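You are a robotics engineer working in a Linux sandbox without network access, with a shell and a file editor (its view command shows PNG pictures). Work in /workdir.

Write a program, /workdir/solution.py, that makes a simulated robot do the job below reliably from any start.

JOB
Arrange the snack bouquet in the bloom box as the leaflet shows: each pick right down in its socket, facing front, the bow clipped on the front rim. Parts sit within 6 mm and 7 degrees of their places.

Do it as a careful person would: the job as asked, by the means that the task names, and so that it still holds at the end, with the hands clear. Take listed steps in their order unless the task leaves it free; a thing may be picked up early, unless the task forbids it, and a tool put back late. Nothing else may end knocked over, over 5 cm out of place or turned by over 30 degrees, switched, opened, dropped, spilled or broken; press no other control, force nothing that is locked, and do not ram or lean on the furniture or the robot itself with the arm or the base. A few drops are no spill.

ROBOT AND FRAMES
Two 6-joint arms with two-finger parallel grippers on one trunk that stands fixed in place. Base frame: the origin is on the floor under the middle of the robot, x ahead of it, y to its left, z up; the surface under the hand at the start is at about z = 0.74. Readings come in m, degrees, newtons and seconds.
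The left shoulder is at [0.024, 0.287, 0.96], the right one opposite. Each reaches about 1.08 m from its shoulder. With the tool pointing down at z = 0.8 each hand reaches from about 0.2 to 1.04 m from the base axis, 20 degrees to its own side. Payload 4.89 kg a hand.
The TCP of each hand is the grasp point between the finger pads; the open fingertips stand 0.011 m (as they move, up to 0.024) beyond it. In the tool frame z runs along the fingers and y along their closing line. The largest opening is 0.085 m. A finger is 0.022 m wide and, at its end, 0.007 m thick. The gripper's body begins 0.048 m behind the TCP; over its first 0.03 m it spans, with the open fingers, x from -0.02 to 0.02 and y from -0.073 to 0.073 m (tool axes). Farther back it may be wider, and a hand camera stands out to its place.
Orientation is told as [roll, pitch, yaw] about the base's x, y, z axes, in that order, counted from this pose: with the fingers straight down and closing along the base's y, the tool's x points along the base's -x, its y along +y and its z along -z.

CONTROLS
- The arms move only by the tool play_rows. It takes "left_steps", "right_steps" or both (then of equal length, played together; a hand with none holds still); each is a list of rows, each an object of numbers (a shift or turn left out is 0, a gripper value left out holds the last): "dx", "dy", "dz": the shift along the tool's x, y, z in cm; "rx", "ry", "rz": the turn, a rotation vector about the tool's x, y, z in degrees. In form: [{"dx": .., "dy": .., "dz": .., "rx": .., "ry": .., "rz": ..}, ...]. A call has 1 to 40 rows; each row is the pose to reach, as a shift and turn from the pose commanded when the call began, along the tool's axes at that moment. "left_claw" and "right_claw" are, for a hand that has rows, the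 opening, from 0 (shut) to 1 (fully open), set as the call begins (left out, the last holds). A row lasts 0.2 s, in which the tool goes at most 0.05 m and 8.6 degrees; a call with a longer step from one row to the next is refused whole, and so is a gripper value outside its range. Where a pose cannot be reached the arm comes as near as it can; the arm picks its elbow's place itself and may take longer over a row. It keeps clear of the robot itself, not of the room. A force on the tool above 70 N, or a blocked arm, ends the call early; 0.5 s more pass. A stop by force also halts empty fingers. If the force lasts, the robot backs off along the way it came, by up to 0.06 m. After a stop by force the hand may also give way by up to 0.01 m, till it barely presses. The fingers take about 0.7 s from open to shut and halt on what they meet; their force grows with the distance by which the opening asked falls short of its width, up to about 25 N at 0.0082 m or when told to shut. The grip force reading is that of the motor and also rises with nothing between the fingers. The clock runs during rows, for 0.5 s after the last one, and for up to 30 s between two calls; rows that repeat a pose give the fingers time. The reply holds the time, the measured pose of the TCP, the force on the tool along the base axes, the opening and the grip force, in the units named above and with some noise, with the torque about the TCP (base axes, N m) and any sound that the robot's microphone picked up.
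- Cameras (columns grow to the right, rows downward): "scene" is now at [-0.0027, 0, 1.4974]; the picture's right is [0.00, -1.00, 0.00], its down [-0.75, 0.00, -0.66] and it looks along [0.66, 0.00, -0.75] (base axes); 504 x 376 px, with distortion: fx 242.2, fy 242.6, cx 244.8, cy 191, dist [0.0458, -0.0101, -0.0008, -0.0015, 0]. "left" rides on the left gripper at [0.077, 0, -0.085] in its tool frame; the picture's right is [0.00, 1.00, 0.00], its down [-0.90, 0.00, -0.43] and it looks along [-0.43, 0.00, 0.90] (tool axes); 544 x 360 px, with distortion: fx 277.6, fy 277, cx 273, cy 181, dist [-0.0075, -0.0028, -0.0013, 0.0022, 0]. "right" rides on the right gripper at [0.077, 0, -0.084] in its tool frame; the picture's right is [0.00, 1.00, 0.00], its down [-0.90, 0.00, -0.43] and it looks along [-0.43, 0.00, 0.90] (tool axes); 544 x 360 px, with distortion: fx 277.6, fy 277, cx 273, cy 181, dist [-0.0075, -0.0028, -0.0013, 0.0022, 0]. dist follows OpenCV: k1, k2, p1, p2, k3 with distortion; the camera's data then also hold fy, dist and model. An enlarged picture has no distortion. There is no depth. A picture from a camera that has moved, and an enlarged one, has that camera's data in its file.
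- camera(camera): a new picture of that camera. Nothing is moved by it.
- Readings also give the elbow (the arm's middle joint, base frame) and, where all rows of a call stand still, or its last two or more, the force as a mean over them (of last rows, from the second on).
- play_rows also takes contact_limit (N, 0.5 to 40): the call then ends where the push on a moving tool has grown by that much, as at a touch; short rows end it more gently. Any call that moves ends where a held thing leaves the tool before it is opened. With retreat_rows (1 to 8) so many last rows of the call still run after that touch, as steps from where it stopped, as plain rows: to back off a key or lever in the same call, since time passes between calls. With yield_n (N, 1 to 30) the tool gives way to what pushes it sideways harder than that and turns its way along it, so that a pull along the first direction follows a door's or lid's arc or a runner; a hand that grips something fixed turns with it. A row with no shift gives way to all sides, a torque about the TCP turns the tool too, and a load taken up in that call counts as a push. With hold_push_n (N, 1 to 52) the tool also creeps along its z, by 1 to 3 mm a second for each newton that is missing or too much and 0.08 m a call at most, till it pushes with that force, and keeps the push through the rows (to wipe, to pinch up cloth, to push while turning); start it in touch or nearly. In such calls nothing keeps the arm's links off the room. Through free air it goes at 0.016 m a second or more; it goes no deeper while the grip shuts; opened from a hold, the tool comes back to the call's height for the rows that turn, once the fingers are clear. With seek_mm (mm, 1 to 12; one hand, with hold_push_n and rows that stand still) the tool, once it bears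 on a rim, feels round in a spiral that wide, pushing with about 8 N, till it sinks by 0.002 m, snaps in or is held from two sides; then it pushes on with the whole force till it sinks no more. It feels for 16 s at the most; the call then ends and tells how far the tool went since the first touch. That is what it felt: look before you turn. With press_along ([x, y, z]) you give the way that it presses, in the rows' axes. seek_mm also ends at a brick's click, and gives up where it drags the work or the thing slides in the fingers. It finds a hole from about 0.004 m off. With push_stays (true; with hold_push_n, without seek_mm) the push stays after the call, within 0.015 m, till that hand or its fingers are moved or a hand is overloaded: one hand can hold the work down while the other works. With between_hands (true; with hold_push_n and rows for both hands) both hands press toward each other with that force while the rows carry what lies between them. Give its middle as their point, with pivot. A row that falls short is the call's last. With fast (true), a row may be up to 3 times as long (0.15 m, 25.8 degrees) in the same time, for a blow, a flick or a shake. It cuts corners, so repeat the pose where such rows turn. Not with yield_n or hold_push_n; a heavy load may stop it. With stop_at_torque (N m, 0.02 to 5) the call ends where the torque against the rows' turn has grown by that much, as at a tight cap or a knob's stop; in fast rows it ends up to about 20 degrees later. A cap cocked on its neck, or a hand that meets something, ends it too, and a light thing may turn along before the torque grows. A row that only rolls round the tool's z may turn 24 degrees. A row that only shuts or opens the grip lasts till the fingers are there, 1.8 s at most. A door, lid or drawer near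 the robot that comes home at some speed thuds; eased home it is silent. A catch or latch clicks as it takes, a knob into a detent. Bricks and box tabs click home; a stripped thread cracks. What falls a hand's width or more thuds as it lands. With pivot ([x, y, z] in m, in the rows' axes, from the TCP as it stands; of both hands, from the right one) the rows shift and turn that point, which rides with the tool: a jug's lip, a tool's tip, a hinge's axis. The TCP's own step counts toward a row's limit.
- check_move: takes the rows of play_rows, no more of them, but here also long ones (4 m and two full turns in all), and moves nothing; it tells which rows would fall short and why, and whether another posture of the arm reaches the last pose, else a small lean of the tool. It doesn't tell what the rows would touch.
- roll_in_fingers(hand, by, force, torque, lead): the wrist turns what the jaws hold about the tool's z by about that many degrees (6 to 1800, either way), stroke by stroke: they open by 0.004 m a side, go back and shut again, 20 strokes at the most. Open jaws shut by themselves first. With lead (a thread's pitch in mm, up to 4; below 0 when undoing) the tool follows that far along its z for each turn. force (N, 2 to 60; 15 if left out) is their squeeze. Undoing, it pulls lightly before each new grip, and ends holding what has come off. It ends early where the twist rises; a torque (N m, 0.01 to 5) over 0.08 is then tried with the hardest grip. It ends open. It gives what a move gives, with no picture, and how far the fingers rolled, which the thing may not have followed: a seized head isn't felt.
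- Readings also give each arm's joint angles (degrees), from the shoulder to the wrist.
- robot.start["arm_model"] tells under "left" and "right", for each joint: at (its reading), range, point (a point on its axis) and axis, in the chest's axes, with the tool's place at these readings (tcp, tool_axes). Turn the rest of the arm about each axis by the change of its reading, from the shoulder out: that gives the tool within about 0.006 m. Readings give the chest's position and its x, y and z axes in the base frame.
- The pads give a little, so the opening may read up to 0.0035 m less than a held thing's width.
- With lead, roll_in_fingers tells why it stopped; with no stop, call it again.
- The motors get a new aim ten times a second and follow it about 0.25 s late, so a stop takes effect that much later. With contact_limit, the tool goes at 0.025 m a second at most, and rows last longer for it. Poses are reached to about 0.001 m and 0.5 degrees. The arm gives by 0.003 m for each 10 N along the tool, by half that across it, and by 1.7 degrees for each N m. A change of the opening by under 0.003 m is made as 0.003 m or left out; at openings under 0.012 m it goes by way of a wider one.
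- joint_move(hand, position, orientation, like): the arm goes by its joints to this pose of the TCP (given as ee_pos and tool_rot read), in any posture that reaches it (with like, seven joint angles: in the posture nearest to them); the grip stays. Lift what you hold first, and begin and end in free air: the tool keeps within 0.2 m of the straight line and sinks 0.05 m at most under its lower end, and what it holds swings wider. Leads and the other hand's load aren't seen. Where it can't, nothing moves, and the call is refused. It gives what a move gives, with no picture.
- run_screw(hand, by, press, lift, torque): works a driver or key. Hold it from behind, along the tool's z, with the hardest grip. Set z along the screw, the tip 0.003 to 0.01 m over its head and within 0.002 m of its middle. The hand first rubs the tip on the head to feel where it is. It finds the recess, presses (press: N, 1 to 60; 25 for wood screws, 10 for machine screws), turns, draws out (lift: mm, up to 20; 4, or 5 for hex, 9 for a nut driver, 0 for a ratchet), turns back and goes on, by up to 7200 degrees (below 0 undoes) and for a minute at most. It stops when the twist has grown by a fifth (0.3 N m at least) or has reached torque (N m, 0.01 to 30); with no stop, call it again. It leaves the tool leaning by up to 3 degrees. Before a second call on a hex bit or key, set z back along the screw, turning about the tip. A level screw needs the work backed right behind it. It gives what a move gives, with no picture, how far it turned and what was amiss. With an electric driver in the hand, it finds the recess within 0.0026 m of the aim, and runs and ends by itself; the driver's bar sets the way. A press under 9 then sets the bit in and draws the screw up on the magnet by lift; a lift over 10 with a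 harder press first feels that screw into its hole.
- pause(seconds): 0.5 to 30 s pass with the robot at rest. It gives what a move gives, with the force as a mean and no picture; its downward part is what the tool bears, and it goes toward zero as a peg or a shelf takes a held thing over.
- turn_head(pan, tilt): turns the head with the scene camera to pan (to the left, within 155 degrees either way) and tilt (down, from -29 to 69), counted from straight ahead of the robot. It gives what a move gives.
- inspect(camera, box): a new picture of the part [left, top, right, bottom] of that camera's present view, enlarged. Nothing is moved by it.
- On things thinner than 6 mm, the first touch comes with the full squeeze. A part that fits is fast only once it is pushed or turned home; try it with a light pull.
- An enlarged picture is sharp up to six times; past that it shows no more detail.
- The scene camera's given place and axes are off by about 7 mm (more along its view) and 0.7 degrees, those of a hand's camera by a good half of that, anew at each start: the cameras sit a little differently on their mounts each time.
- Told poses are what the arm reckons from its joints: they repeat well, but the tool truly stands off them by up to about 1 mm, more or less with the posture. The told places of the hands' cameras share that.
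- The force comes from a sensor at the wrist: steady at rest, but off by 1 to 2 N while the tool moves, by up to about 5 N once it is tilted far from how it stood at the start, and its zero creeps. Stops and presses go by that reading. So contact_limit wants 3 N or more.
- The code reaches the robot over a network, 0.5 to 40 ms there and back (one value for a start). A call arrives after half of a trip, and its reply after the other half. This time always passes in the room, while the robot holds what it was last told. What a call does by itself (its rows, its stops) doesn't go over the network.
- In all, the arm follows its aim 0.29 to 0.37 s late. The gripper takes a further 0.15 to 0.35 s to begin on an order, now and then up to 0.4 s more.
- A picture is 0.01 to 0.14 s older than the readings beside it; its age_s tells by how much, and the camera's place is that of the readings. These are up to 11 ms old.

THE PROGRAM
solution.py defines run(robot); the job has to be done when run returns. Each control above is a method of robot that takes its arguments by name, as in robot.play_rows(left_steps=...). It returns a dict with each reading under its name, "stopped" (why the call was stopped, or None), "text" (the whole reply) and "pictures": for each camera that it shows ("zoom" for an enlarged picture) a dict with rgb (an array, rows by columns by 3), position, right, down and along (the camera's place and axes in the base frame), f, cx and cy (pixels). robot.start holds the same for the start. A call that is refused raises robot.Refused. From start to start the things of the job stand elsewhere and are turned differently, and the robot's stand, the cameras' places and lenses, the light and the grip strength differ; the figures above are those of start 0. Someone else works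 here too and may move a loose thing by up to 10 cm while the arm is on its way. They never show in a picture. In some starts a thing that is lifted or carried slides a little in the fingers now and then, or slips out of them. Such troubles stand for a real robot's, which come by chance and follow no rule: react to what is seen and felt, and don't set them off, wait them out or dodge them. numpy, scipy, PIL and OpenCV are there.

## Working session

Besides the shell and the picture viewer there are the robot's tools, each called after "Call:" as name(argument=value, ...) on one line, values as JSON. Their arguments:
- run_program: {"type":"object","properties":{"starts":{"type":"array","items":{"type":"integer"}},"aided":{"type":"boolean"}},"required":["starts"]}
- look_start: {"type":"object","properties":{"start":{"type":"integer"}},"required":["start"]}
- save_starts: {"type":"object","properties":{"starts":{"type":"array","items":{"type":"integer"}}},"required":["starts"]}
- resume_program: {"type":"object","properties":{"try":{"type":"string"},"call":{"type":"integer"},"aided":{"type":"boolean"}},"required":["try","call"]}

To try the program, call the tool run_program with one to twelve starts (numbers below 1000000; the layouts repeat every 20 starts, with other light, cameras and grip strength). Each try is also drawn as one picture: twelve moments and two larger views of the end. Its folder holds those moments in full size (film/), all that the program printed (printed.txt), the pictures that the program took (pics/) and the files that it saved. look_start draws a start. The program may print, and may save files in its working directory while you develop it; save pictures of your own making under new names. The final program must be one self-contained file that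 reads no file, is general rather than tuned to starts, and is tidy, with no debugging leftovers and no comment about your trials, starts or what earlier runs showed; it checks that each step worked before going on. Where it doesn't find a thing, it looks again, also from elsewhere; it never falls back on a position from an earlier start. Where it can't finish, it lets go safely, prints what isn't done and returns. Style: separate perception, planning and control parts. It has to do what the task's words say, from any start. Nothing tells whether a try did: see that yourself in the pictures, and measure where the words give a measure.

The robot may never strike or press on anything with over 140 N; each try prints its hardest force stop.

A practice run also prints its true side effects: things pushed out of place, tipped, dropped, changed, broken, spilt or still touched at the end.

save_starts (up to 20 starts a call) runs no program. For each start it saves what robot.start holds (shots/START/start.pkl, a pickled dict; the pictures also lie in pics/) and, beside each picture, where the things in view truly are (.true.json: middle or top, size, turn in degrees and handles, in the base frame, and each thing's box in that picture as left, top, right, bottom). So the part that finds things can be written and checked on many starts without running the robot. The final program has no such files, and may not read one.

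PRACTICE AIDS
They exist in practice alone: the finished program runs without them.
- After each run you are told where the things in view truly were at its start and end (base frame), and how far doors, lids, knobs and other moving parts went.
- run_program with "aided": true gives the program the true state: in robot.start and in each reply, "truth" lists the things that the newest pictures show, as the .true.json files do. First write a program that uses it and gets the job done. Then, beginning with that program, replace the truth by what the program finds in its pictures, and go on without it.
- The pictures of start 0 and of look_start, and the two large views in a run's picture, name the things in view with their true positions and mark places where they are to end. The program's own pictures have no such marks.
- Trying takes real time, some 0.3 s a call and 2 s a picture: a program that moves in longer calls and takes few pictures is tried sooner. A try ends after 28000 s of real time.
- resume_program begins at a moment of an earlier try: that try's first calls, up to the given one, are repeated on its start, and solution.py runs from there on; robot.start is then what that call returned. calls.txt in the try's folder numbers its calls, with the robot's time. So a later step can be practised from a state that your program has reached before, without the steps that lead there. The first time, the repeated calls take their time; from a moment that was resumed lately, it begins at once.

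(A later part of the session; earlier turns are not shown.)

```bash
cd /workdir && sed -n 330,842p src/50_control.py
```

```text
            self.scan(rack)
        self.map_clutter(0.04)
        for hand in self.hands:
            self.calibrate(hand)
        for rack in self.world.racks:
            self.examine(rack)
        self.map_clutter(0.02)

    def find_again(self, stand):
        """Find the box or a rack after it has been moved."""
        if stand.misses >= TRIES:
            raise NoWay(f"the {stand.model.name} is not to be found")
        for hand in self.hands:
            self.park(hand)
        place = stand.pose[:3, 3]
        view = self.overview(float(np.degrees(np.arctan2(place[1], place[0]))), 50)
        found, score = self.search_for(stand, [view], 0.15)
        if score > 0.03:
            stand.local = found
        hand = self.nearest_hand(place)
        views = self.look_round(hand, stand.solids().corners(), 0.06, Solids(), 3, (15, 30), (0.42, 0.5))
        stand.misses += 1
        self.locate(stand, views, 0.1)
        stand.misses = 0
        self.world.bare = self.world.bare[np.argsort(stand.solids().distance(self.world.bare) < 0.055, kind="stable")]

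    def watch(self, hand, stand):
        """Set the pose of the box or a rack from where the hand is; False if too little of it is in sight."""
        known = self.world.things(stand, *self.hands) + self.arms() + self.world.cargo(hand).at(hand.pose).grown(0.003)
        return self.locate(stand, [hand.view(stand.solids().corners(), 0.01, known)], 0)

    def hover(self, hand, tool, stand):
        """Go high over a tool pose, and see from there that the box or the rack is in its place."""
        self.make_way_for(hand)
        self.move(hand, above(self.world, hand, tool, stand))
        if not self.watch(hand, stand):
            self.find_again(stand)
            self.make_way_for(hand)

    def hunt(self, kind):
        """Look for a missing part: where it was last, all over the table, and in the end once more in the sockets."""
        world = self.world
        last = [np.array([*part.pose[:2, 3], TABLE]) for part in world.missing[::-1] if part.model is kind]
        first = last + [world.box.pose[:3, 3] + 0.04 * UP]
        others = on_table((0.36, 0.56, 0.76), (-0.4, -0.2, 0, 0.2, 0.4))
        for place in first + sorted(others, key=lambda other: np.linalg.norm(other - first[0])):
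            with contextlib.suppress(NoWay):
                views = self.look_round(self.nearest_hand(place), place + ring(70, 70, 5), 0.1, Solids(), 3,
                                        (25, 12, 45), (0.34, 0.42), world.things(*self.hands))
                found, score = self.spot(views, kind, place, 0.17)
                found = self.study(kind, found) if score > FAINT else None
                if found is not None:
                    self.regain(kind, found)
                    return
        if not any(self.look_in_sockets(kind, place, 5, 0.55) for place in last):
            print(f"The {kind.name} is nowhere to be seen.")

    def look_in_sockets(self, kind, tip, sides, least):
        """Whether a missing pick has fallen into a socket near where its tip was, and is seen standing there."""
        world = self.world
        near = [Thing(kind, seat, stand) for stand, seat in world.open_sockets()
                if kind is not BOW and np.linalg.norm((stand.pose @ seat)[:2, 3] - tip[:2]) < 0.05]
        if not near:
            return False
        points, screen = np.vstack([signs_of(part) for part in near]), world.things(*self.hands)
        views = self.look_round(self.nearest_hand(tip), points, 0.025, Solids(), sides, (35, 50), (0.3, 0.36), screen)
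        found = find_standing(views, kind, np.array([part.pose for part in near]), screen, least)
        if found is not None:
            self.regain(kind, found).pass_to(min(near, key=lambda part: apart(part.pose, found)[0]).carrier)
        return found is not None

    def study(self, kind, guess, *without):
        """The pose of a loose part from close by, once two looks agree on it; None if it is not there.

        A pick that is mostly hidden is looked at from more sides, and counts only if its edges fit well.
        """
        screen, sides = self.world.things(*without, *self.hands), 3
        for _ in range(4):
            points = apply(guess, np.vstack([kind.foot, kind.head]))
            views = self.look_round(self.nearest_hand(points.mean(0)), points, 0.03, Solids(), sides,
                                    (38, 50, 26, 14), (0.24, 0.3, 0.36), screen)
            found, score = self.spot(views, kind, points.mean(0), 0.08, *without)
            sure = score > PLAIN
            if kind is not BOW:
                solids = kind.solids + screen.grown(-0.001).at(inv(found)).blank()
                edges = fit(views, solids, found, spread_of(0.003, (4, 4, 3)), 0.003, step=MM)
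                found = edges.pose if edges.share > 0.4 else found
                sure |= sides > 3 and score > FAINT and edges.share > 0.72 and edges.visible > 150
            distance, angle = apart(guess, found)
            if sure and distance < 0.02 and angle < 60:
                return found
            if sure:
                guess = found
            elif sides == 3 and score > FAINT / 2:
                sides = 6
            else:
                break
        return None

    def gauge(self, hand, part):
        """Measure how the part sits in the fingers, with the cameras of both hands."""
        helper, kind = self.world.other(hand), part.model
        points, views = apply(part.pose, np.vstack([kind.foot, kind.head])), []
        for tool in gauge_views(self.world, hand, kind, hand.pose, part.pose)[1]:
            self.move(helper, tool)
            views.append(helper.view(points, 0.02, self.arms(), MM))
        if len(views) < 2:
            raise NoWay(f"no room to look at the {kind.name} in the hand")
        hand.pause(0.5)
        found = find_held(views + [hand.view(points, 0.02, self.arms())], part, hand.pose, hand.gap)
        if found is None:
            raise NoWay(f"the {kind.name} is not to be seen in the hand")
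        part.local = inv(hand.pose) @ found

    def audit(self):
        """Look from several sides at what has newly been put in the box, and go after what does not stand there."""
        world, box = self.world, self.world.box
        self.go_after()
        parts = [part for part in world.load(box) if part.home and not part.checked]
        if not parts:
            return
        points = np.vstack([apply(box.pose, ring(95, 56, 69))] + [signs_of(part) for part in parts])
        views = self.look_round(self.nearest_hand(box.pose[:3, 3]), points, 0.03, world.things(box, *self.hands), 4,
                                (35, 50), (0.34, 0.42), world.things(*parts, *self.hands))
        self.locate(box, views, 0)
        for part in parts:
            part.checked = presence(views, part, world.things(part, *self.hands)) > 0.57
        self.go_after([part for part in parts if not part.checked])

    def go_after(self, parts=()):
        """Find the box and the racks if they are in doubt, and then these parts and others that have got away."""
        for part in parts:
            self.lose(part)
            part.doubted = True
        for stand in self.world.stands():
            if stand.doubted:
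                self.find_again(stand)
        for part in [part for part in self.world.missing if part.doubted]:
            part.doubted = False
            if not self.look_in_sockets(part.model, part.pose[:3, 3], 3, 0.7):
                self.hunt(part.model)

    # ---- handling ----

    def grasp(self, hand, part, grip, width, pinched=False):
        """From a little way off, close the fingers on a part; if they touch what it lies on, they first get clear."""
        goal = part.pose @ grip
        part.misses += 1
        if hand.feel(goal, 2 * MM):
            if apart(hand.pose, goal)[0] > 0.008:
                raise Trouble(f"the fingers met something on their way to the {part.model.name}")
            hand.line(hand.pose @ shift(z=fingertip(hand.gap) - fingertip(width) - MM))
        hand.fingers(0)
        if not max(width - 0.008, EMPTY) < hand.gap < width + 0.009:
            raise Trouble(f"the fingers did not close on the {part.model.name}")
        part.pass_to(hand)
        part.misses, part.pinched = 0, pinched

    def take(self, hand, part, grip):
        """Take a part by its head, and draw it out of where it stands or leans."""
        stand, kind, axis = part.carrier, part.model, way_out(part.model, part.pose)
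        self.make_way_for(hand)
        if stand:
            self.open_to(hand, FULL_GAP)
            self.hover(hand, backed_off(part.pose @ grip, axis, LIFT), stand)
            if kind is BOW:
                part.local = inv(stand.pose) @ find_on_post(hand.view(signs_of(part), 0.06, self.arms()), part.pose)
        self.open_to(hand, kind.opening)
        self.move(hand, backed_off(part.pose @ grip, axis, LIFT))
        try:
            self.grasp(hand, part, grip, kind.thickness)
        except Trouble:
            gone = hand.gap < EMPTY
            self.withdraw(hand, kind.opening, axis)
            if stand:
                self.hover(hand, hand.pose, stand)
                if gone:
                    self.lose(part)
            raise
        if stand:
            hand.feel(pose(axis * LIFT) @ hand.pose, 4 * MM, 12)
        else:
            self.lift(hand, part, unit(axis + 1.1 * UP))

    def lift(self, hand, part, liked):
        """Take a loose part into the open, and see that what it lay at has stayed in its place."""
        stands = self.world.stands_at(part)
        self.ease_out(hand, liked, 10)
        for stand in stands:
            self.watch(hand, stand)

    def pick_up(self, part, seat):
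        """Lift a loose part: by its head if the fingers get round that well, or else with a pinch, for which it may
        first have to be drawn into the open."""
        world, kind = self.world, part.model
        for _ in range(3):
            found = self.study(kind, part.pose, part)
            if found is None:
                self.lose(part)
                raise Trouble(f"the {kind.name} is not where it lay")
            part.local = found
            cost, hand, grip = plan_fetch(world, part, seat)
            rescue = None if cost + 3 * part.misses < 8 else plan_rescue(world, part, seat)
            if rescue:
                return self.pinch(part, *rescue)
            drag = None if min(cost, abs(cost - DETOUR)) + 3 * part.misses < 14 else plan_drag(world, part)
            if drag:
                self.drag(part, *drag)
            elif np.isfinite(cost):
                return self.take(hand, part, grip)
            else:
                break
        raise NoWay(f"no way to pick up the {kind.name} where it lies")

    def drag(self, part, hand, tool, step):
        self.make_way_for(hand)
        self.open_to(hand, 0)
        self.move(hand, pose(UP * 0.03) @ tool)
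        part.misses += 1
        if hand.feel(pose(UP * -0.015) @ tool, MM):
            hand.bear_down(6, step)
        hand.feel(pose(UP * 0.03) @ hand.pose, 4 * MM, 20)

    def pinch(self, part, hand, grip, width, opening):
        world, tool = self.world, part.pose @ grip
        self.make_way_for(hand)
        self.open_to(hand, opening)
        self.move(hand, tool @ shift(z=-LIFT))
        view = hand.view(signs_of(part), 0.04, self.arms())
        if presence([view], part, world.things(part, *self.hands)) < 0.25 and not part.misses:
            part.misses += 1
            raise Trouble(f"the {part.model.name} is not where it lay")
        try:
            self.grasp(hand, part, grip, width, pinched=True)
        except Trouble:
            self.withdraw(hand, opening, -tool[:3, 2])
            raise
        self.lift(hand, part, -tool[:3, 2])

    def hand_over(self, giver, part, seat):
        """Give a pinched part to the other hand, which takes it by its head."""
        world, kind, taker = self.world, part.model, self.world.other(giver)
        grips, costs = box_grips(world, taker, part, seat)
        _, place = plan_meeting(world, giver, kind, inv(part.local), grips, costs)
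        if place is None or part.misses > 1:
            raise NoWay(f"no way to pass the {kind.name} from hand to hand")
        self.move(giver, place @ inv(part.local))
        if kind is not BOW:
            self.gauge(giver, part)
        cost, grip = plan_taking(world, giver, kind, giver.pose, part.pose, grips, costs, room=MM)
        if np.isinf(cost):
            raise NoWay(f"the {kind.name} has slid too far in the fingers")
        self.open_to(taker, kind.opening)
        self.move(taker, backed_off(part.pose @ grip, part.pose[:3, 2], LIFT))
        try:
            self.grasp(taker, part, grip, kind.thickness)
        except Trouble:
            self.withdraw(taker, kind.opening, part.pose[:3, 2])
            raise
        self.withdraw(giver, giver.gap + 0.02, -giver.pose[:3, 2])
        self.rest(giver)

    def push_in(self, hand, part, tool):
        """Push a pick from just over its socket right down.

        False if it stops short, if nothing drags on it, or if it meets no bottom.
        """
        axis, halfway = part.pose[:3, 2], part.model.way_in[2][2, 3]

        def left():
            return (hand.pose - tool(0))[:3, 3] @ axis

        def drag():
            """The force along the stick, and how much of it may come from rubbing on the socket's outside."""
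            extra = hand.force() - free
            return extra @ axis, FRICTION * np.linalg.norm(np.cross(extra, axis))

        free = hand.force()
        if hand.feel(tool(halfway), MM, 10) and left() > halfway + 0.005:
            return False
        push, rub = drag()
        if push < max(1.5, 0.8 + rub):
            hand.feel(tool(halfway / 2), MM, 10)
            push, rub = drag()
            hand.line(tool(left() + 0.005))
            back, back_rub = drag()
            if push - back < max(1.5, 0.6 + rub + back_rub) or -back < 0.2 * push:
                return False
        if not hand.feel(tool(-0.009), MM, 9) or left() > 0.008:
            return False
        for force, enough in ((16, 0.0015), (28, 0.004)):
            if left() > enough:
                hand.feel(tool(-0.009), MM, force)
        return True

    def clip_on(self, hand, part, tool):
        """Push the bow down on the rim as far as the grip holds; False if its clip does not take the rim."""
        free, (_, over, halfway) = hand.force(), part.model.way_in
        hand.feel(tool(halfway[2, 3]), MM, FIRM)
        return hand.is_caught(free, tool(over[2, 3] - 2 * MM)[2, 3])

    def press_home(self, bow, seat):
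        """Press the bow right down on the rim with the shut fingertips, no harder than it takes."""
        box = self.world.box
        hand, press = plan_press(self.world, bow, seat)

        def tool(offset):
            return box.pose @ pose(offset) @ press

        self.open_to(hand, 0)
        self.hover(hand, tool(BEFORE_PRESS), box)
        self.move(hand, tool(BEFORE_PRESS))
        hand.feel(tool(BEFORE_PRESS * UP), 2 * MM, 6)
        for force in (15, 28, 40, 50):
            touched = hand.feel(tool(-0.022 * UP), MM, force if force <= 40 else TOUCH)
            if force > 40:
                hand.bear_down(force)
            left = (hand.pose - box.pose @ press)[2, 3]
            if left < 0.0025:
                break
        hand.feel(pose(UP * 0.008) @ hand.pose, 2 * MM, 40)
        hand.feel(tool(BEFORE_PRESS), 3 * MM, 20)
        if not touched or left < -0.006:
            self.go_after([bow])
        if not -0.006 <= left < 0.004:
            raise Trouble("the bow did not go home")
        bow.local, bow.home = seat, True

    def set_in(self, hand, part, seat):
        """Take the held part to its seat and let it go there."""
        world, kind, box = self.world, part.model, self.world.box
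        clear, over, _ = (shift(*NUDGES[part.misses % len(NUDGES)]) @ T for T in kind.way_in)

        def tool(offset):
            return box.pose @ seat @ offset @ inv(part.local)

        def lowered(height):
            return tool(shift(*over[:2, 3], height))

        self.move(hand, plan_station(world, hand, part, tool(clear)))
        self.gauge(hand, part)
        if kind is BOW and abs(part.local[1, 2]) > np.sin(np.radians(MOST_SKEW)):
            raise NoWay("the bow sits too much askew in the fingers to be pushed on")
        if np.isinf(world.mover(hand, hand.gap).strain(np.array([[tool(over), lowered(0)]]), -0.0035)):
            raise NoWay(f"no room to put the {kind.name} in as it is held")
        gauged = hand.gap
        self.hover(hand, tool(clear), box)
        self.move(hand, tool(clear))
        self.watch(hand, box)
        if abs(hand.gap - gauged) > MM:
            raise Trouble(f"the {kind.name} has slid in the fingers")
        blocked = (all(hand.feel(tool(over), 2 * MM, force) for force in (TOUCH, 6))
                   and apart(hand.pose, tool(over))[0] > 0.003)
        if not blocked:
            hand.settle(tool(over))
        if blocked or not (self.clip_on if kind is BOW else self.push_in)(hand, part, lowered):
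            part.misses += 1
            if not blocked:
                hand.feel(tool(over), 2 * MM, 30)
            hand.feel(tool(clear), 2 * MM, 10)
            raise Trouble(f"the {kind.name} did not go into its seat")
        part.carrier, part.home = box, kind is not BOW
        part.local = seat if part.home else seat @ shift(z=0.012)
        self.withdraw(hand, kind.opening, part.pose[:3, 2])

    def withdraw(self, hand, opening, up):
        """Open the fingers and draw them back."""
        hand.fingers(opening)
        hand.feel(backed_off(hand.pose, up, LIFT), 4 * MM, 6)

    def park(self, hand):
        """Take a hand out of the way; one that holds a part stays over the table."""
        if self.world.load(hand):
            place = self.world.bare[0] + (0, 0.1 * hand.arm.sign, hand.pose[2, 3] - TABLE)
            self.move(hand, above(self.world, hand, pose(place, hand.pose[:3, :3]), self.world.racks[1]))
        else:
            self.rest(hand)

    def lay_down(self, hand, part):
        """Lower a held part onto bare table and let it go."""
        self.make_way_for(hand)
        tool = plan_laying(self.world, hand, part)
        self.move(hand, pose(UP * LIFT) @ tool)
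        if hand.feel(tool, 2 * MM):
            hand.line(pose(UP * MM) @ hand.pose)
        self.lose(part)
        self.withdraw(hand, hand.gap + 0.016, UP)

    # ---- the job ----

    def held(self):
        return [part for hand in self.hands for part in self.world.load(hand)]

    def attempt(self, action, *arguments):
        """The trouble that an action meets, or None."""
        try:
            action(*arguments)
        except Trouble as trouble:
            self.take_stock(trouble)
            return trouble
        return None

    def take_stock(self, trouble):
        """After a trouble, make sure of what is held and of where things stand."""
        for _ in range(3):
            print(f"Trouble: {trouble}.")
            for stand in self.world.stands():
                stand.doubted |= isinstance(trouble, Bump)
            try:
                return self.go_after([part for part in self.held() if part.carrier.is_empty()])
            except Trouble as further:
                trouble = further

    def persist(self, action, *arguments):
        """Whether an action goes through within a few attempts."""
        return any(self.attempt(action, *arguments) is None for _ in range(3))

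    def fetch(self, kind, seat, choice):
        """Get a part of the kind into a hand: first one astray at the box, then one from a rack, then a loose one."""
        world = self.world
        plans = [(*plan_fetch(world, part, seat), part) for part in world.waiting(kind) if part.carrier]

        def order(plan):
            return world.box not in world.stands_at(plan[3]), plan[0]

        plans = sorted((plan for plan in plans if np.isfinite(plan[0])), key=order)[:1]
        plans = sorted(plans + [(np.inf, None, None, part) for part in world.waiting(kind) if not part.carrier],
                       key=order)
        if not plans:
            raise NoWay(f"no grip takes the {kind.name} to its place")
        _, hand, grip, part = plans[choice % len(plans)]
        if hand:
            self.take(hand, part, grip)
        else:
            self.pick_up(part, seat)

    def fill(self, kind, seat, choice):
        """Fill one seat, going on from where things stand."""
        self.go_after()
        for part in self.held():
            if part.model is not kind:
                self.lay_down(part.carrier, part)
        if not (self.held() or kind is BOW and self.world.waiting(BOW)[0].carrier is self.world.box):
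            self.fetch(kind, seat, choice)
        for part in self.held():
            if part.pinched:
                self.hand_over(part.carrier, part, seat)
            self.set_in(part.carrier, part, seat)
        if kind is BOW:
            self.press_home(*self.world.waiting(BOW), seat)

    def empty_seats(self, step):
        return [(kind, seat) for kind, seat in step
                if not any(part.home and part.local is seat for part in self.world.parts)]

    def let_go(self):
        for _ in range(3):
            for part in self.held():
                self.attempt(self.lay_down, part.carrier, part)

    def work_on(self, step, searching):
        """Fill a step's empty seats; picks that are not at hand are searched for, or else left for later."""
        for kind, seat in self.empty_seats(step):
            stuck = 0
            for choice in range(TRIES):
                if not self.empty_seats([(kind, seat)]):
                    break
                if searching and not self.world.waiting(kind):
                    self.persist(self.hunt, kind)
                if not self.world.waiting(kind):
                    break
                stuck = stuck + 1 if isinstance(self.attempt(self.fill, kind, seat, choice), NoWay) else 0
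                if stuck > 1 and not self.held():
                    break
                if stuck > 1:
                    self.let_go()
                    stuck = 0
            self.let_go()

    def complete(self, step):
        self.work_on(step, searching=False)
        for _ in range(2):
            self.work_on(step, searching=True)
            self.persist(self.audit)
            if not self.empty_seats(step):
                break

    def arrange(self):
        """Do the steps in their order; then try once more what could not be done in its turn."""
        if self.persist(self.survey):
            for step in LEAFLET + LEAFLET:
                if self.empty_seats(step) and all(stand.misses < TRIES for stand in self.world.stands()):
                    self.complete(step)

    def finish(self):
        """Leave the hands empty and clear, and tell what is not done."""
        self.let_go()
        for hand in self.hands:
            self.attempt(self.rest, hand)
        for stand in self.world.stands():
            if stand.doubted:
                print(f"Not done: the {stand.model.name} has not been found again, and may have been upset.")
        for number, step in enumerate(LEAFLET, 1):
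            for kind, _ in self.empty_seats(step):
                print(f"Not done: in step {number}, one {kind.name} is not in its place.")


def run(robot):
    job = Job(robot)
    try:
        job.arrange()
    finally:
        job.finish()
```

```bash
cd /workdir && cat > /tmp/s2.py <<'E'
import sys,cv2,numpy as np,glob
d=glob.glob('/workdir/runs/'+sys.argv[1]+'*')[0]
ims=[]
for n in sys.argv[2:]:
    im=cv2.imread(glob.glob(f'{d}/pics/{int(n):03d}_*.png')[0]); im=cv2.resize(im,(640,424),interpolation=cv2.INTER_AREA)
    im=(255*(im/255.)**0.7).astype(np.uint8)
    cv2.putText(im,n,(5,22),0,0.7,(0,255,255),2); ims.append(im)
while len(ims)%3: ims.append(ims[0]*0)
cv2.imwrite('/workdir/v.png',np.vstack([np.hstack(ims[i:i+3]) for i in range(0,len(ims),3)]))
E
python3 /tmp/s2.py 052_start159 852 854 856 860 862 869 877 879 881; grep -n "def straddles_rim" -A12 src/*.py; grep -n "def find_on_rim" -A25 src/30_perception.py; grep -n "BOW" src/20_models.py
```

```text
src/40_planning.py:376:def straddles_rim(place):
src/40_planning.py-377-    """Whether the bow, at a place in the box's frame, has only to be pressed down."""
src/40_planning.py-378-    distance, angle = apart(place @ shift(z=-0.008), RIM)
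src/40_planning.py-379-    across, along = np.abs(place - RIM)[(1, 0), 3]
src/40_planning.py-380-    return distance < 0.012 and angle < 13 and across < 0.0055 and along < 0.005
src/40_planning.py-381-
src/40_planning.py-382-
src/40_planning.py-383-def plan_press(world, bow, seat):
src/40_planning.py-384-    """The hand, and its pose in the box's frame, whose shut fingertips bear on the top of the bow once that is home."""
src/40_planning.py-385-    box, options = world.box, list(itertools.product(range(14, 64, 7), (0, -12, 12), (0, 90, 180, 270)))
src/40_planning.py-386-    presses = np.array([seat @ shift(0, -0.005, 0.0007) @ turn("y", roll) @ turn("x", lean)
src/40_planning.py-387-                        @ shift(y=0.011 if spin % 180 else 0.007) @ turn("z", spin) @ DOWN @ shift(z=-fingertip(0))
src/40_planning.py-388-                        for lean, roll, spin in options])
329:def find_on_rim(views, seat):
330-    """The pose and likeness of the bow hanging on the box's rim near its seat, however high or askew."""
331-    offsets = placed(spots(np.arange(-45, 46, 3), (0, 4, 8), np.arange(0, 19, 3)), turn("y", np.arange(-45, 46, 9)))
332-    return search(views, BOW.pattern, seat @ offsets, spread_of(0.002, (4, 6, 3)))
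333-
334-
335-def find_loose(views, kind, place, radius):
336-    """The pose and likeness of a pick that lies, leans or stands near the place: first its stick, then its head."""
337-    thin = [(kind.colour, True, spots(0, 0, 0)), (kind.colour, False, ring(10, 10, 0)[::2])]
338-    points = likely_points(views, thin, around(place, radius, 0.003, np.arange(0.002, 0.15, 0.005)), 0.002, 1200)
339-    turns = turn("z", np.arange(0, 360, 8))[:, None] @ turn("x", np.arange(0, 136, 15)) @ shift(z=-0.6 * kind.bare)
340-    sticks = placed(points, turns.reshape(-1, 4, 4))
341-    sticks = sticks[apply(sticks, [(0, 0, 0), (0, 0, kind.hold[2])])[..., 2].min(1) > TABLE - 0.008]
342-    sticks = likeliest(views, [(kind.colour, True, kind.foot[2:-1])], sticks, 0.002, 30000)
343-    sticks = likeliest(views, kind.pattern[:3], sticks, 0.002, 3000)
344-    guesses = (sticks[:, None] @ turn("z", np.arange(0, 360, 45))).reshape(-1, 4, 4)
345-    return search(views, kind.pattern, guesses, spread_of(0.003, (4, 3, 10)), keep=48)
346-
347-
348-def find_standing(views, kind, sockets, screen, least):
349-    """The pose of a pick that stands in one of the sockets, right down or not; None if less than least of it shows."""
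350-    poses = (sockets[:, None] @ placed(spots(0, 0, np.arange(0, 17, 2)))).reshape(-1, 4, 4)
351-    best = likeliest(views, kind.signs + kind.pattern[4:], poses, 0.002, 1)[0]
352-    return best if presence(views, Thing(kind, best), screen) > least else None
353-
354-
123:BOW = make_bow()
139:    [(BOW, RIM)],
153:    places = [(kind, shift(x * MM, (60 * row - 90) * MM, (60.5 if kind is BOW else 16) * MM))
155:    sockets = [seat for kind, seat in places if kind is not BOW]
157:    solids += join(block(15, 1.5, (-44, 0)).at(seat) for kind, seat in places if kind is BOW)
164:RACKS = [make_rack("flower rack", [(BOW, WHITE_DAISY, PINK_DAISY, OWL), (PINK_DAISY, WHITE_DAISY, GREETING, OWL)]),
```

View /workdir/v.png

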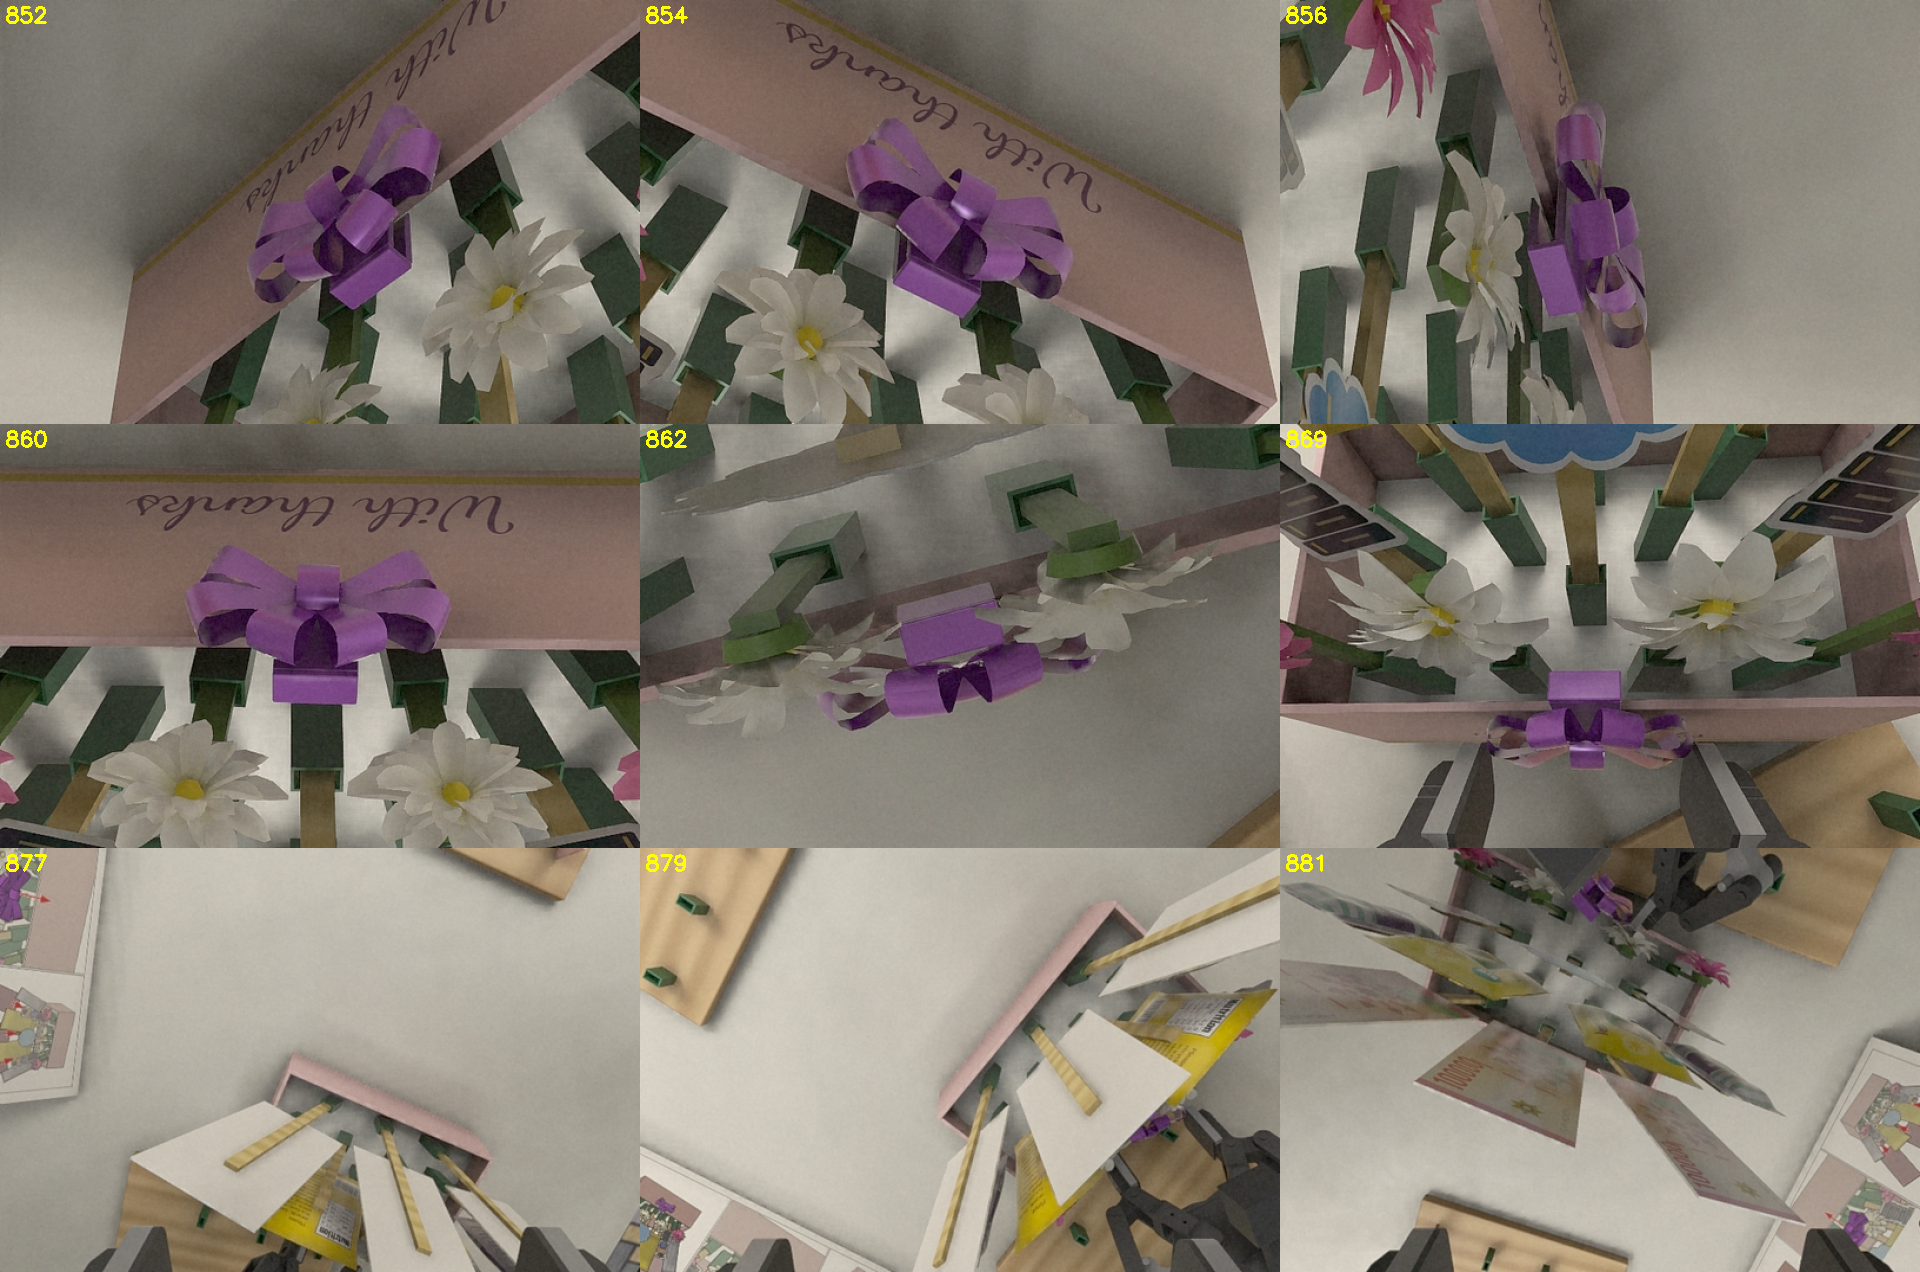

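```bash
cd /workdir && grep -n "def make_bow" -A22 src/20_models.py; sed -n 125,270p src/20_models.py; grep -n "def plan_exit" -A22 src/40_planning.py
```

```text
103:def make_bow():
104-    """The bow's origin lies in its clip's slot, where the rim ends up."""
105-    loops = [(shift(z=-17 * MM) @ turn("y", side * angle), length)
106-             for angle, length in ((27, 18), (72, 28), (108, 26)) for side in (-1, 1)]
107-    solids = (block(9, (-3.5, -1.8), (-26, 0), "clip") + block(9, (1.8, 3.7), (-16, 0), "clip")
108-              + block(9, (-3.5, 3.7), (0, 2.2), "clip")
109-              + join(block(5, (-14, -5.3), (0, length)).at(T) for T, length in loops))
110-    ends, beyond = (np.vstack([apply(T, spots((-3, 3), -10, length + more)) for T, length in loops])
111-                    for more in (-2.5, 4))
112-    pattern = [("clip", True, ends), ("clip", True, spots((-8, 8), 2.7, (-15, 1.2))),
113-               ("clip", True, spots((-8, 8), -2.6, (-25, 1.2))), ("clip", False, beyond[4:]),
114-               ("clip", False, np.vstack([spots((-7, 7), 8, 6), spots((-20, 20), -9, 3), spots(0, -9, -31)])),
115-               (("edge", "clip"), True, circle(5, -15, -17)),
116-               (("yellow", "edge"), False, spots((-4, 4), 3.7, (-10, -5)))]
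117-    head = spots((-20, -8, 0, 8, 20), -10, (-17, -11))
118-    return Part("bow", solids, pattern, head, spots((-8, 8), (-2, 3), (-16, -8, 0)), [("clip", True, head)],
119-                np.array([0, -5.5, -19]) * MM, 55 * MM, 72 * MM, 1.0,
120-                (shift(0, -0.02, 0.021), shift(0, 0.0007, 0.02), shift(0, 0.0007, 0.004)))
121-
122-
123-BOW = make_bow()
124-
125-

def socket_at(x, row, lean):
    return shift(x * MM, (26 * row - 39) * MM, 37.7 * MM) @ turn("y", np.sign(x) * lean)


# The leaflet's steps: which part goes where in the box, whose front looks along -y.
RIM = shift(0, -54.5 * MM, 68 * MM)
LEAFLET = [
    [(PINK_DAISY, socket_at(-58, 0, 20)), (WHITE_DAISY, socket_at(-20, 0, 6)),
     (WHITE_DAISY, socket_at(20, 0, 6)), (PINK_DAISY, socket_at(58, 0, 20))],
    [(OWL, socket_at(-45, 1, 16)), (GREETING, socket_at(0, 1, 0)), (OWL, socket_at(45, 1, 16))],
    [(WAFER, socket_at(-24, 2, 9)), (WAFER, socket_at(24, 2, 9)),
     (COCONUT, socket_at(-66, 2, 24)), (COCONUT, socket_at(66, 2, 24))],
    [(MONEY, socket_at(-46, 3, 18)), (MONEY, socket_at(0, 3, 0)), (MONEY, socket_at(46, 3, 18))],
    [(BOW, RIM)],
]
SOCKETS = [seat for step in LEAFLET[:-1] for _, seat in step]
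BOX = Model(
    "bloom box",
    join(block(95, (53 * s, 56 * s), (36, 68), "box") + block((92 * s, 95 * s), 53, (36, 68), "box") for s in (-1, 1))
    + block(95, 56, (1, 35.9), "box") + block(95.3, 56.3, (0, 9)) + block(92, 53, (35, 36))
    + join(block(6.35, 3.7, (-4, 27.8), "socket").at(seat) for seat in SOCKETS),
    [("box", True, ring(93.5, 54.5, 60)), ("box", False, ring(70, 35, 66)), ("box", False, ring(112, 73, 0)),
     ("holder", True, np.concatenate([apply(seat, spots(0, 0, (16, 24))) for seat in SOCKETS]))])


def make_rack(name, columns):
    """A rack, and what stands in it from front to back in its left and right column."""
    places = [(kind, shift(x * MM, (60 * row - 90) * MM, (60.5 if kind is BOW else 16) * MM))
              for x, column in zip((-48, 48), columns) for row, kind in enumerate(column)]
    sockets = [seat for kind, seat in places if kind is not BOW]
    solids = block(84.2, 111.3, (0, 14), "wood") + join(block(6.3, 3.7, (-3, 18.5), "holder").at(s) for s in sockets)
    solids += join(block(15, 1.5, (-44, 0)).at(seat) for kind, seat in places if kind is BOW)
    pattern = [("wood", True, np.concatenate([ring(75, 102, 14), spots((-20, 20), (-60, 0, 60), 14)])),
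               ("wood", False, ring(97, 124, 7)),
               ("wood", False, np.concatenate([apply(seat, spots(0, 0, (4, 14))) for seat in sockets]))]
    return Model(name, solids, pattern), places


RACKS = [make_rack("flower rack", [(BOW, WHITE_DAISY, PINK_DAISY, OWL), (PINK_DAISY, WHITE_DAISY, GREETING, OWL)]),
         make_rack("snack rack", [(COCONUT, WAFER, MONEY, MONEY), (COCONUT, WAFER, MONEY)])]

FULL_GAP = 0.085
NUMB = 5 * MM  # the margin round the wrist, its camera and the links, whose touches are not felt
DOWN = turn("y", 180)
CAMERA = shift(0.0775, 0, -0.085) @ turn("y", -25.6) @ turn("z", 90)


def fingertip(gap):
    """How far the fingertips stand beyond the TCP."""
    return (np.sqrt(57.15 ** 2 - (gap / MM / 2 - 5) ** 2) - 32) * MM


def link(start, end, width, thickness):
    """A bar between two points of the tool's y-z plane."""
    dy, dz = np.subtract(end, start)
    bar = block(width, thickness, (0, np.hypot(dy, dz) + thickness))
    return bar.at(shift(0, start[0] * MM, start[1] * MM) @ turn("x", np.degrees(np.arctan2(-dy, dz))))


def gripper(gap):
    pad, tip = gap / MM / 2, fingertip(gap) / MM
    knuckle = np.interp(pad, (0, 15, 42.5), (56, 61, 65)), np.interp(pad, (0, 15, 42.5), (-62, -69, -85))
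    finger = (block(11, (pad, pad + 7), (tip - 8, tip)) + block(11, (pad, pad + 11), (tip - 22, tip - 8))
              + block(12, (pad, pad + 15), (tip - 48, tip - 22)) + link(knuckle, (pad + 22, tip - 46), 14, 7)
              + link((12.7, -77), (pad + 7.7, tip - 46), 19.5, 6) + link((31, -88), knuckle, 14, 8))
    numb = (block(42, 42, (-304, -76)) + block((-55, -30), 18, (-121, -84))
            + block((66, 100), 15, (-116, -82)) + block((37, 70), 8, (-130, -100)))
    return finger + finger.at(turn("z", 180)) + block(20, 44, (-101, -48)) + numb.grown(NUMB)


def jaws(gap):
    """The space between the pads."""
    return block(9, gap / MM / 2, fingertip(gap) / MM - np.array([35, 1]))


class Arm:
    """The kinematics of one arm."""
    UPPER, LOWER, INSET, WRIST, HAND = 0.425, 0.392, 0.134, 0.1, 0.242
    LOW, HIGH = np.array([-120, -45, 14, -50, 20, -171]), np.array([120, 105, 156, 215, 147, 171])

    def __init__(self, side):
        self.sign = 1 if side == "left" else -1
        self.base = shift(0.06, 0.42 * self.sign, 0.96)
        inward = -self.sign
        self.links = (block(62, (70 * inward, 205 * inward), (-62, 487))
                      + block(42, (-35 * inward, 49 * inward), (-50, 434))
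                      + block(42, (-56 * inward, 168 * inward), 42) + block((-52, 152), 42, 42)).grown(NUMB)

    def frames(self, q):
        """Poses of the four links and of the tool."""
        q, g = np.moveaxis(q, -1, 0), self.sign
        upper = self.base @ turn("z", -g * q[0]) @ turn("y", q[1])
        lower = upper @ shift(z=self.UPPER) @ turn("y", q[2])
        first = lower @ shift(z=self.LOWER) @ turn("y", -q[3])
        second = first @ shift(y=-g * self.INSET)
        tool = second @ shift(self.WRIST) @ turn("x", g * (q[4] - 90)) @ turn("z", g * q[5]) @ DOWN @ shift(z=self.HAND)
        return np.stack([upper, lower, first, second, tool], -3)

    def tool(self, q):
        return self.frames(q)[..., -1, :, :]

    def joints(self, T):
        """Joint angles for tool poses, elbow up; nan where they are out of reach."""
        g, x, z = self.sign, T[..., :3, 0], T[..., :3, 2]
        wrist = T[..., :3, 3] - self.HAND * z - self.base[:3, 3]
        with np.errstate(invalid="ignore"):
            heading = (np.arctan2(wrist[..., 1], wrist[..., 0])
                       + g * np.arcsin(self.INSET / np.hypot(wrist[..., 0], wrist[..., 1])))
            c, s = np.cos(heading), np.sin(heading)
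            pitch = np.arctan2(-z[..., 0] * c - z[..., 1] * s, -z[..., 2])
            w = np.stack([np.cos(pitch) * c, np.cos(pitch) * s, -np.sin(pitch)], -1)
            wrist = wrist - self.WRIST * w
            u, v = wrist[..., 0] * c + wrist[..., 1] * s, wrist[..., 2]
            stretch = (u * u + v * v - self.UPPER ** 2 - self.LOWER ** 2) / (2 * self.UPPER * self.LOWER)
            elbow = np.arccos(stretch - np.clip(stretch - 1, 0, 0.05))
            shoulder = (np.arctan2(u, v)
                        - np.arctan2(self.LOWER * np.sin(elbow), self.UPPER + self.LOWER * np.cos(elbow)))
            sway = np.arccos(g * (z[..., 0] * s - z[..., 1] * c))
            roll = np.arctan2(g * (x * np.cross(z, w)).sum(-1), -(x * w).sum(-1))
        return np.degrees(np.stack([-g * heading, shoulder, elbow, shoulder + elbow - pitch, sway, roll], -1))

    def allows(self, q):
        return ((q >= self.LOW) & (q <= self.HIGH)).all(-1)


class Thing:
    """A model at its place: on the table, or riding on a carrier (a rack, the box or a hand)."""

    def __init__(self, model, local, carrier=None):
        self.model, self.local, self.carrier = model, local, carrier
        self.misses = 0       # how often the fingers or a search have missed it, or it has missed its seat
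        self.pinched = False  # it is held in a way that does not take it to its seat
        self.home = False     # it has been pushed right down in its seat
        self.checked = False  # and has been seen there afterwards
        self.doubted = False  # it may have been moved

    @property
    def pose(self):
        return self.local if self.carrier is None else self.carrier.pose @ self.local

    def solids(self):
        return self.model.solids.at(self.pose)

    def pass_to(self, carrier):
        self.local, self.carrier = self.pose if carrier is None else inv(carrier.pose) @ self.pose, carrier
202:def plan_exit(world, hand, liked):
203-    """The end of the freest straight way into the open for a hand and its load, by choice the liked way."""
204-    ways = (turn("z", np.arange(0, 360, 30))[:, None]
205-            @ turn("y", np.array([20, 40, 60, 80])))[..., :3, 2].reshape(-1, 3)
206-    ways = np.vstack([liked, UP, ways, *(np.outer((-1, 1), part.pose[:3, 2]) for part in world.load(hand))])
207-    lengths = np.arange(1, 21) * LIFT / 8
208-    tools = placed((ways[:, None] * lengths[:, None]).reshape(-1, 3), hand.pose[None])
209-    q = hand.arm.joints(tools)
210-    room = np.where(hand.arm.allows(q), world.as_it_is(hand).room(np.nan_to_num(q), 0.025), -1).reshape(len(ways), -1)
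211-    cost = (np.cumsum((np.maximum(0.002 - room, 0) / 0.004) ** 2, 1) + 8 * ramp(room, 0.025, 0) + 15 * lengths
212-            - (ways @ liked)[:, None] + np.where(lengths < LIFT - MM, np.inf, 0))
213-    return tools[cost.argmin()]
214-
215-
216-def way_out(kind, place):
217-    """The direction in which a part is taken up from a place."""
218-    return UP if kind is BOW else place[:3, 2]
219-
220-
221-def backed_off(tools, up, distance):
222-    """Tool poses drawn back from a part: as nearly along up as the pads can slide."""
223-    closing = tools[..., :3, 1]
224-    away = tools.copy()
```

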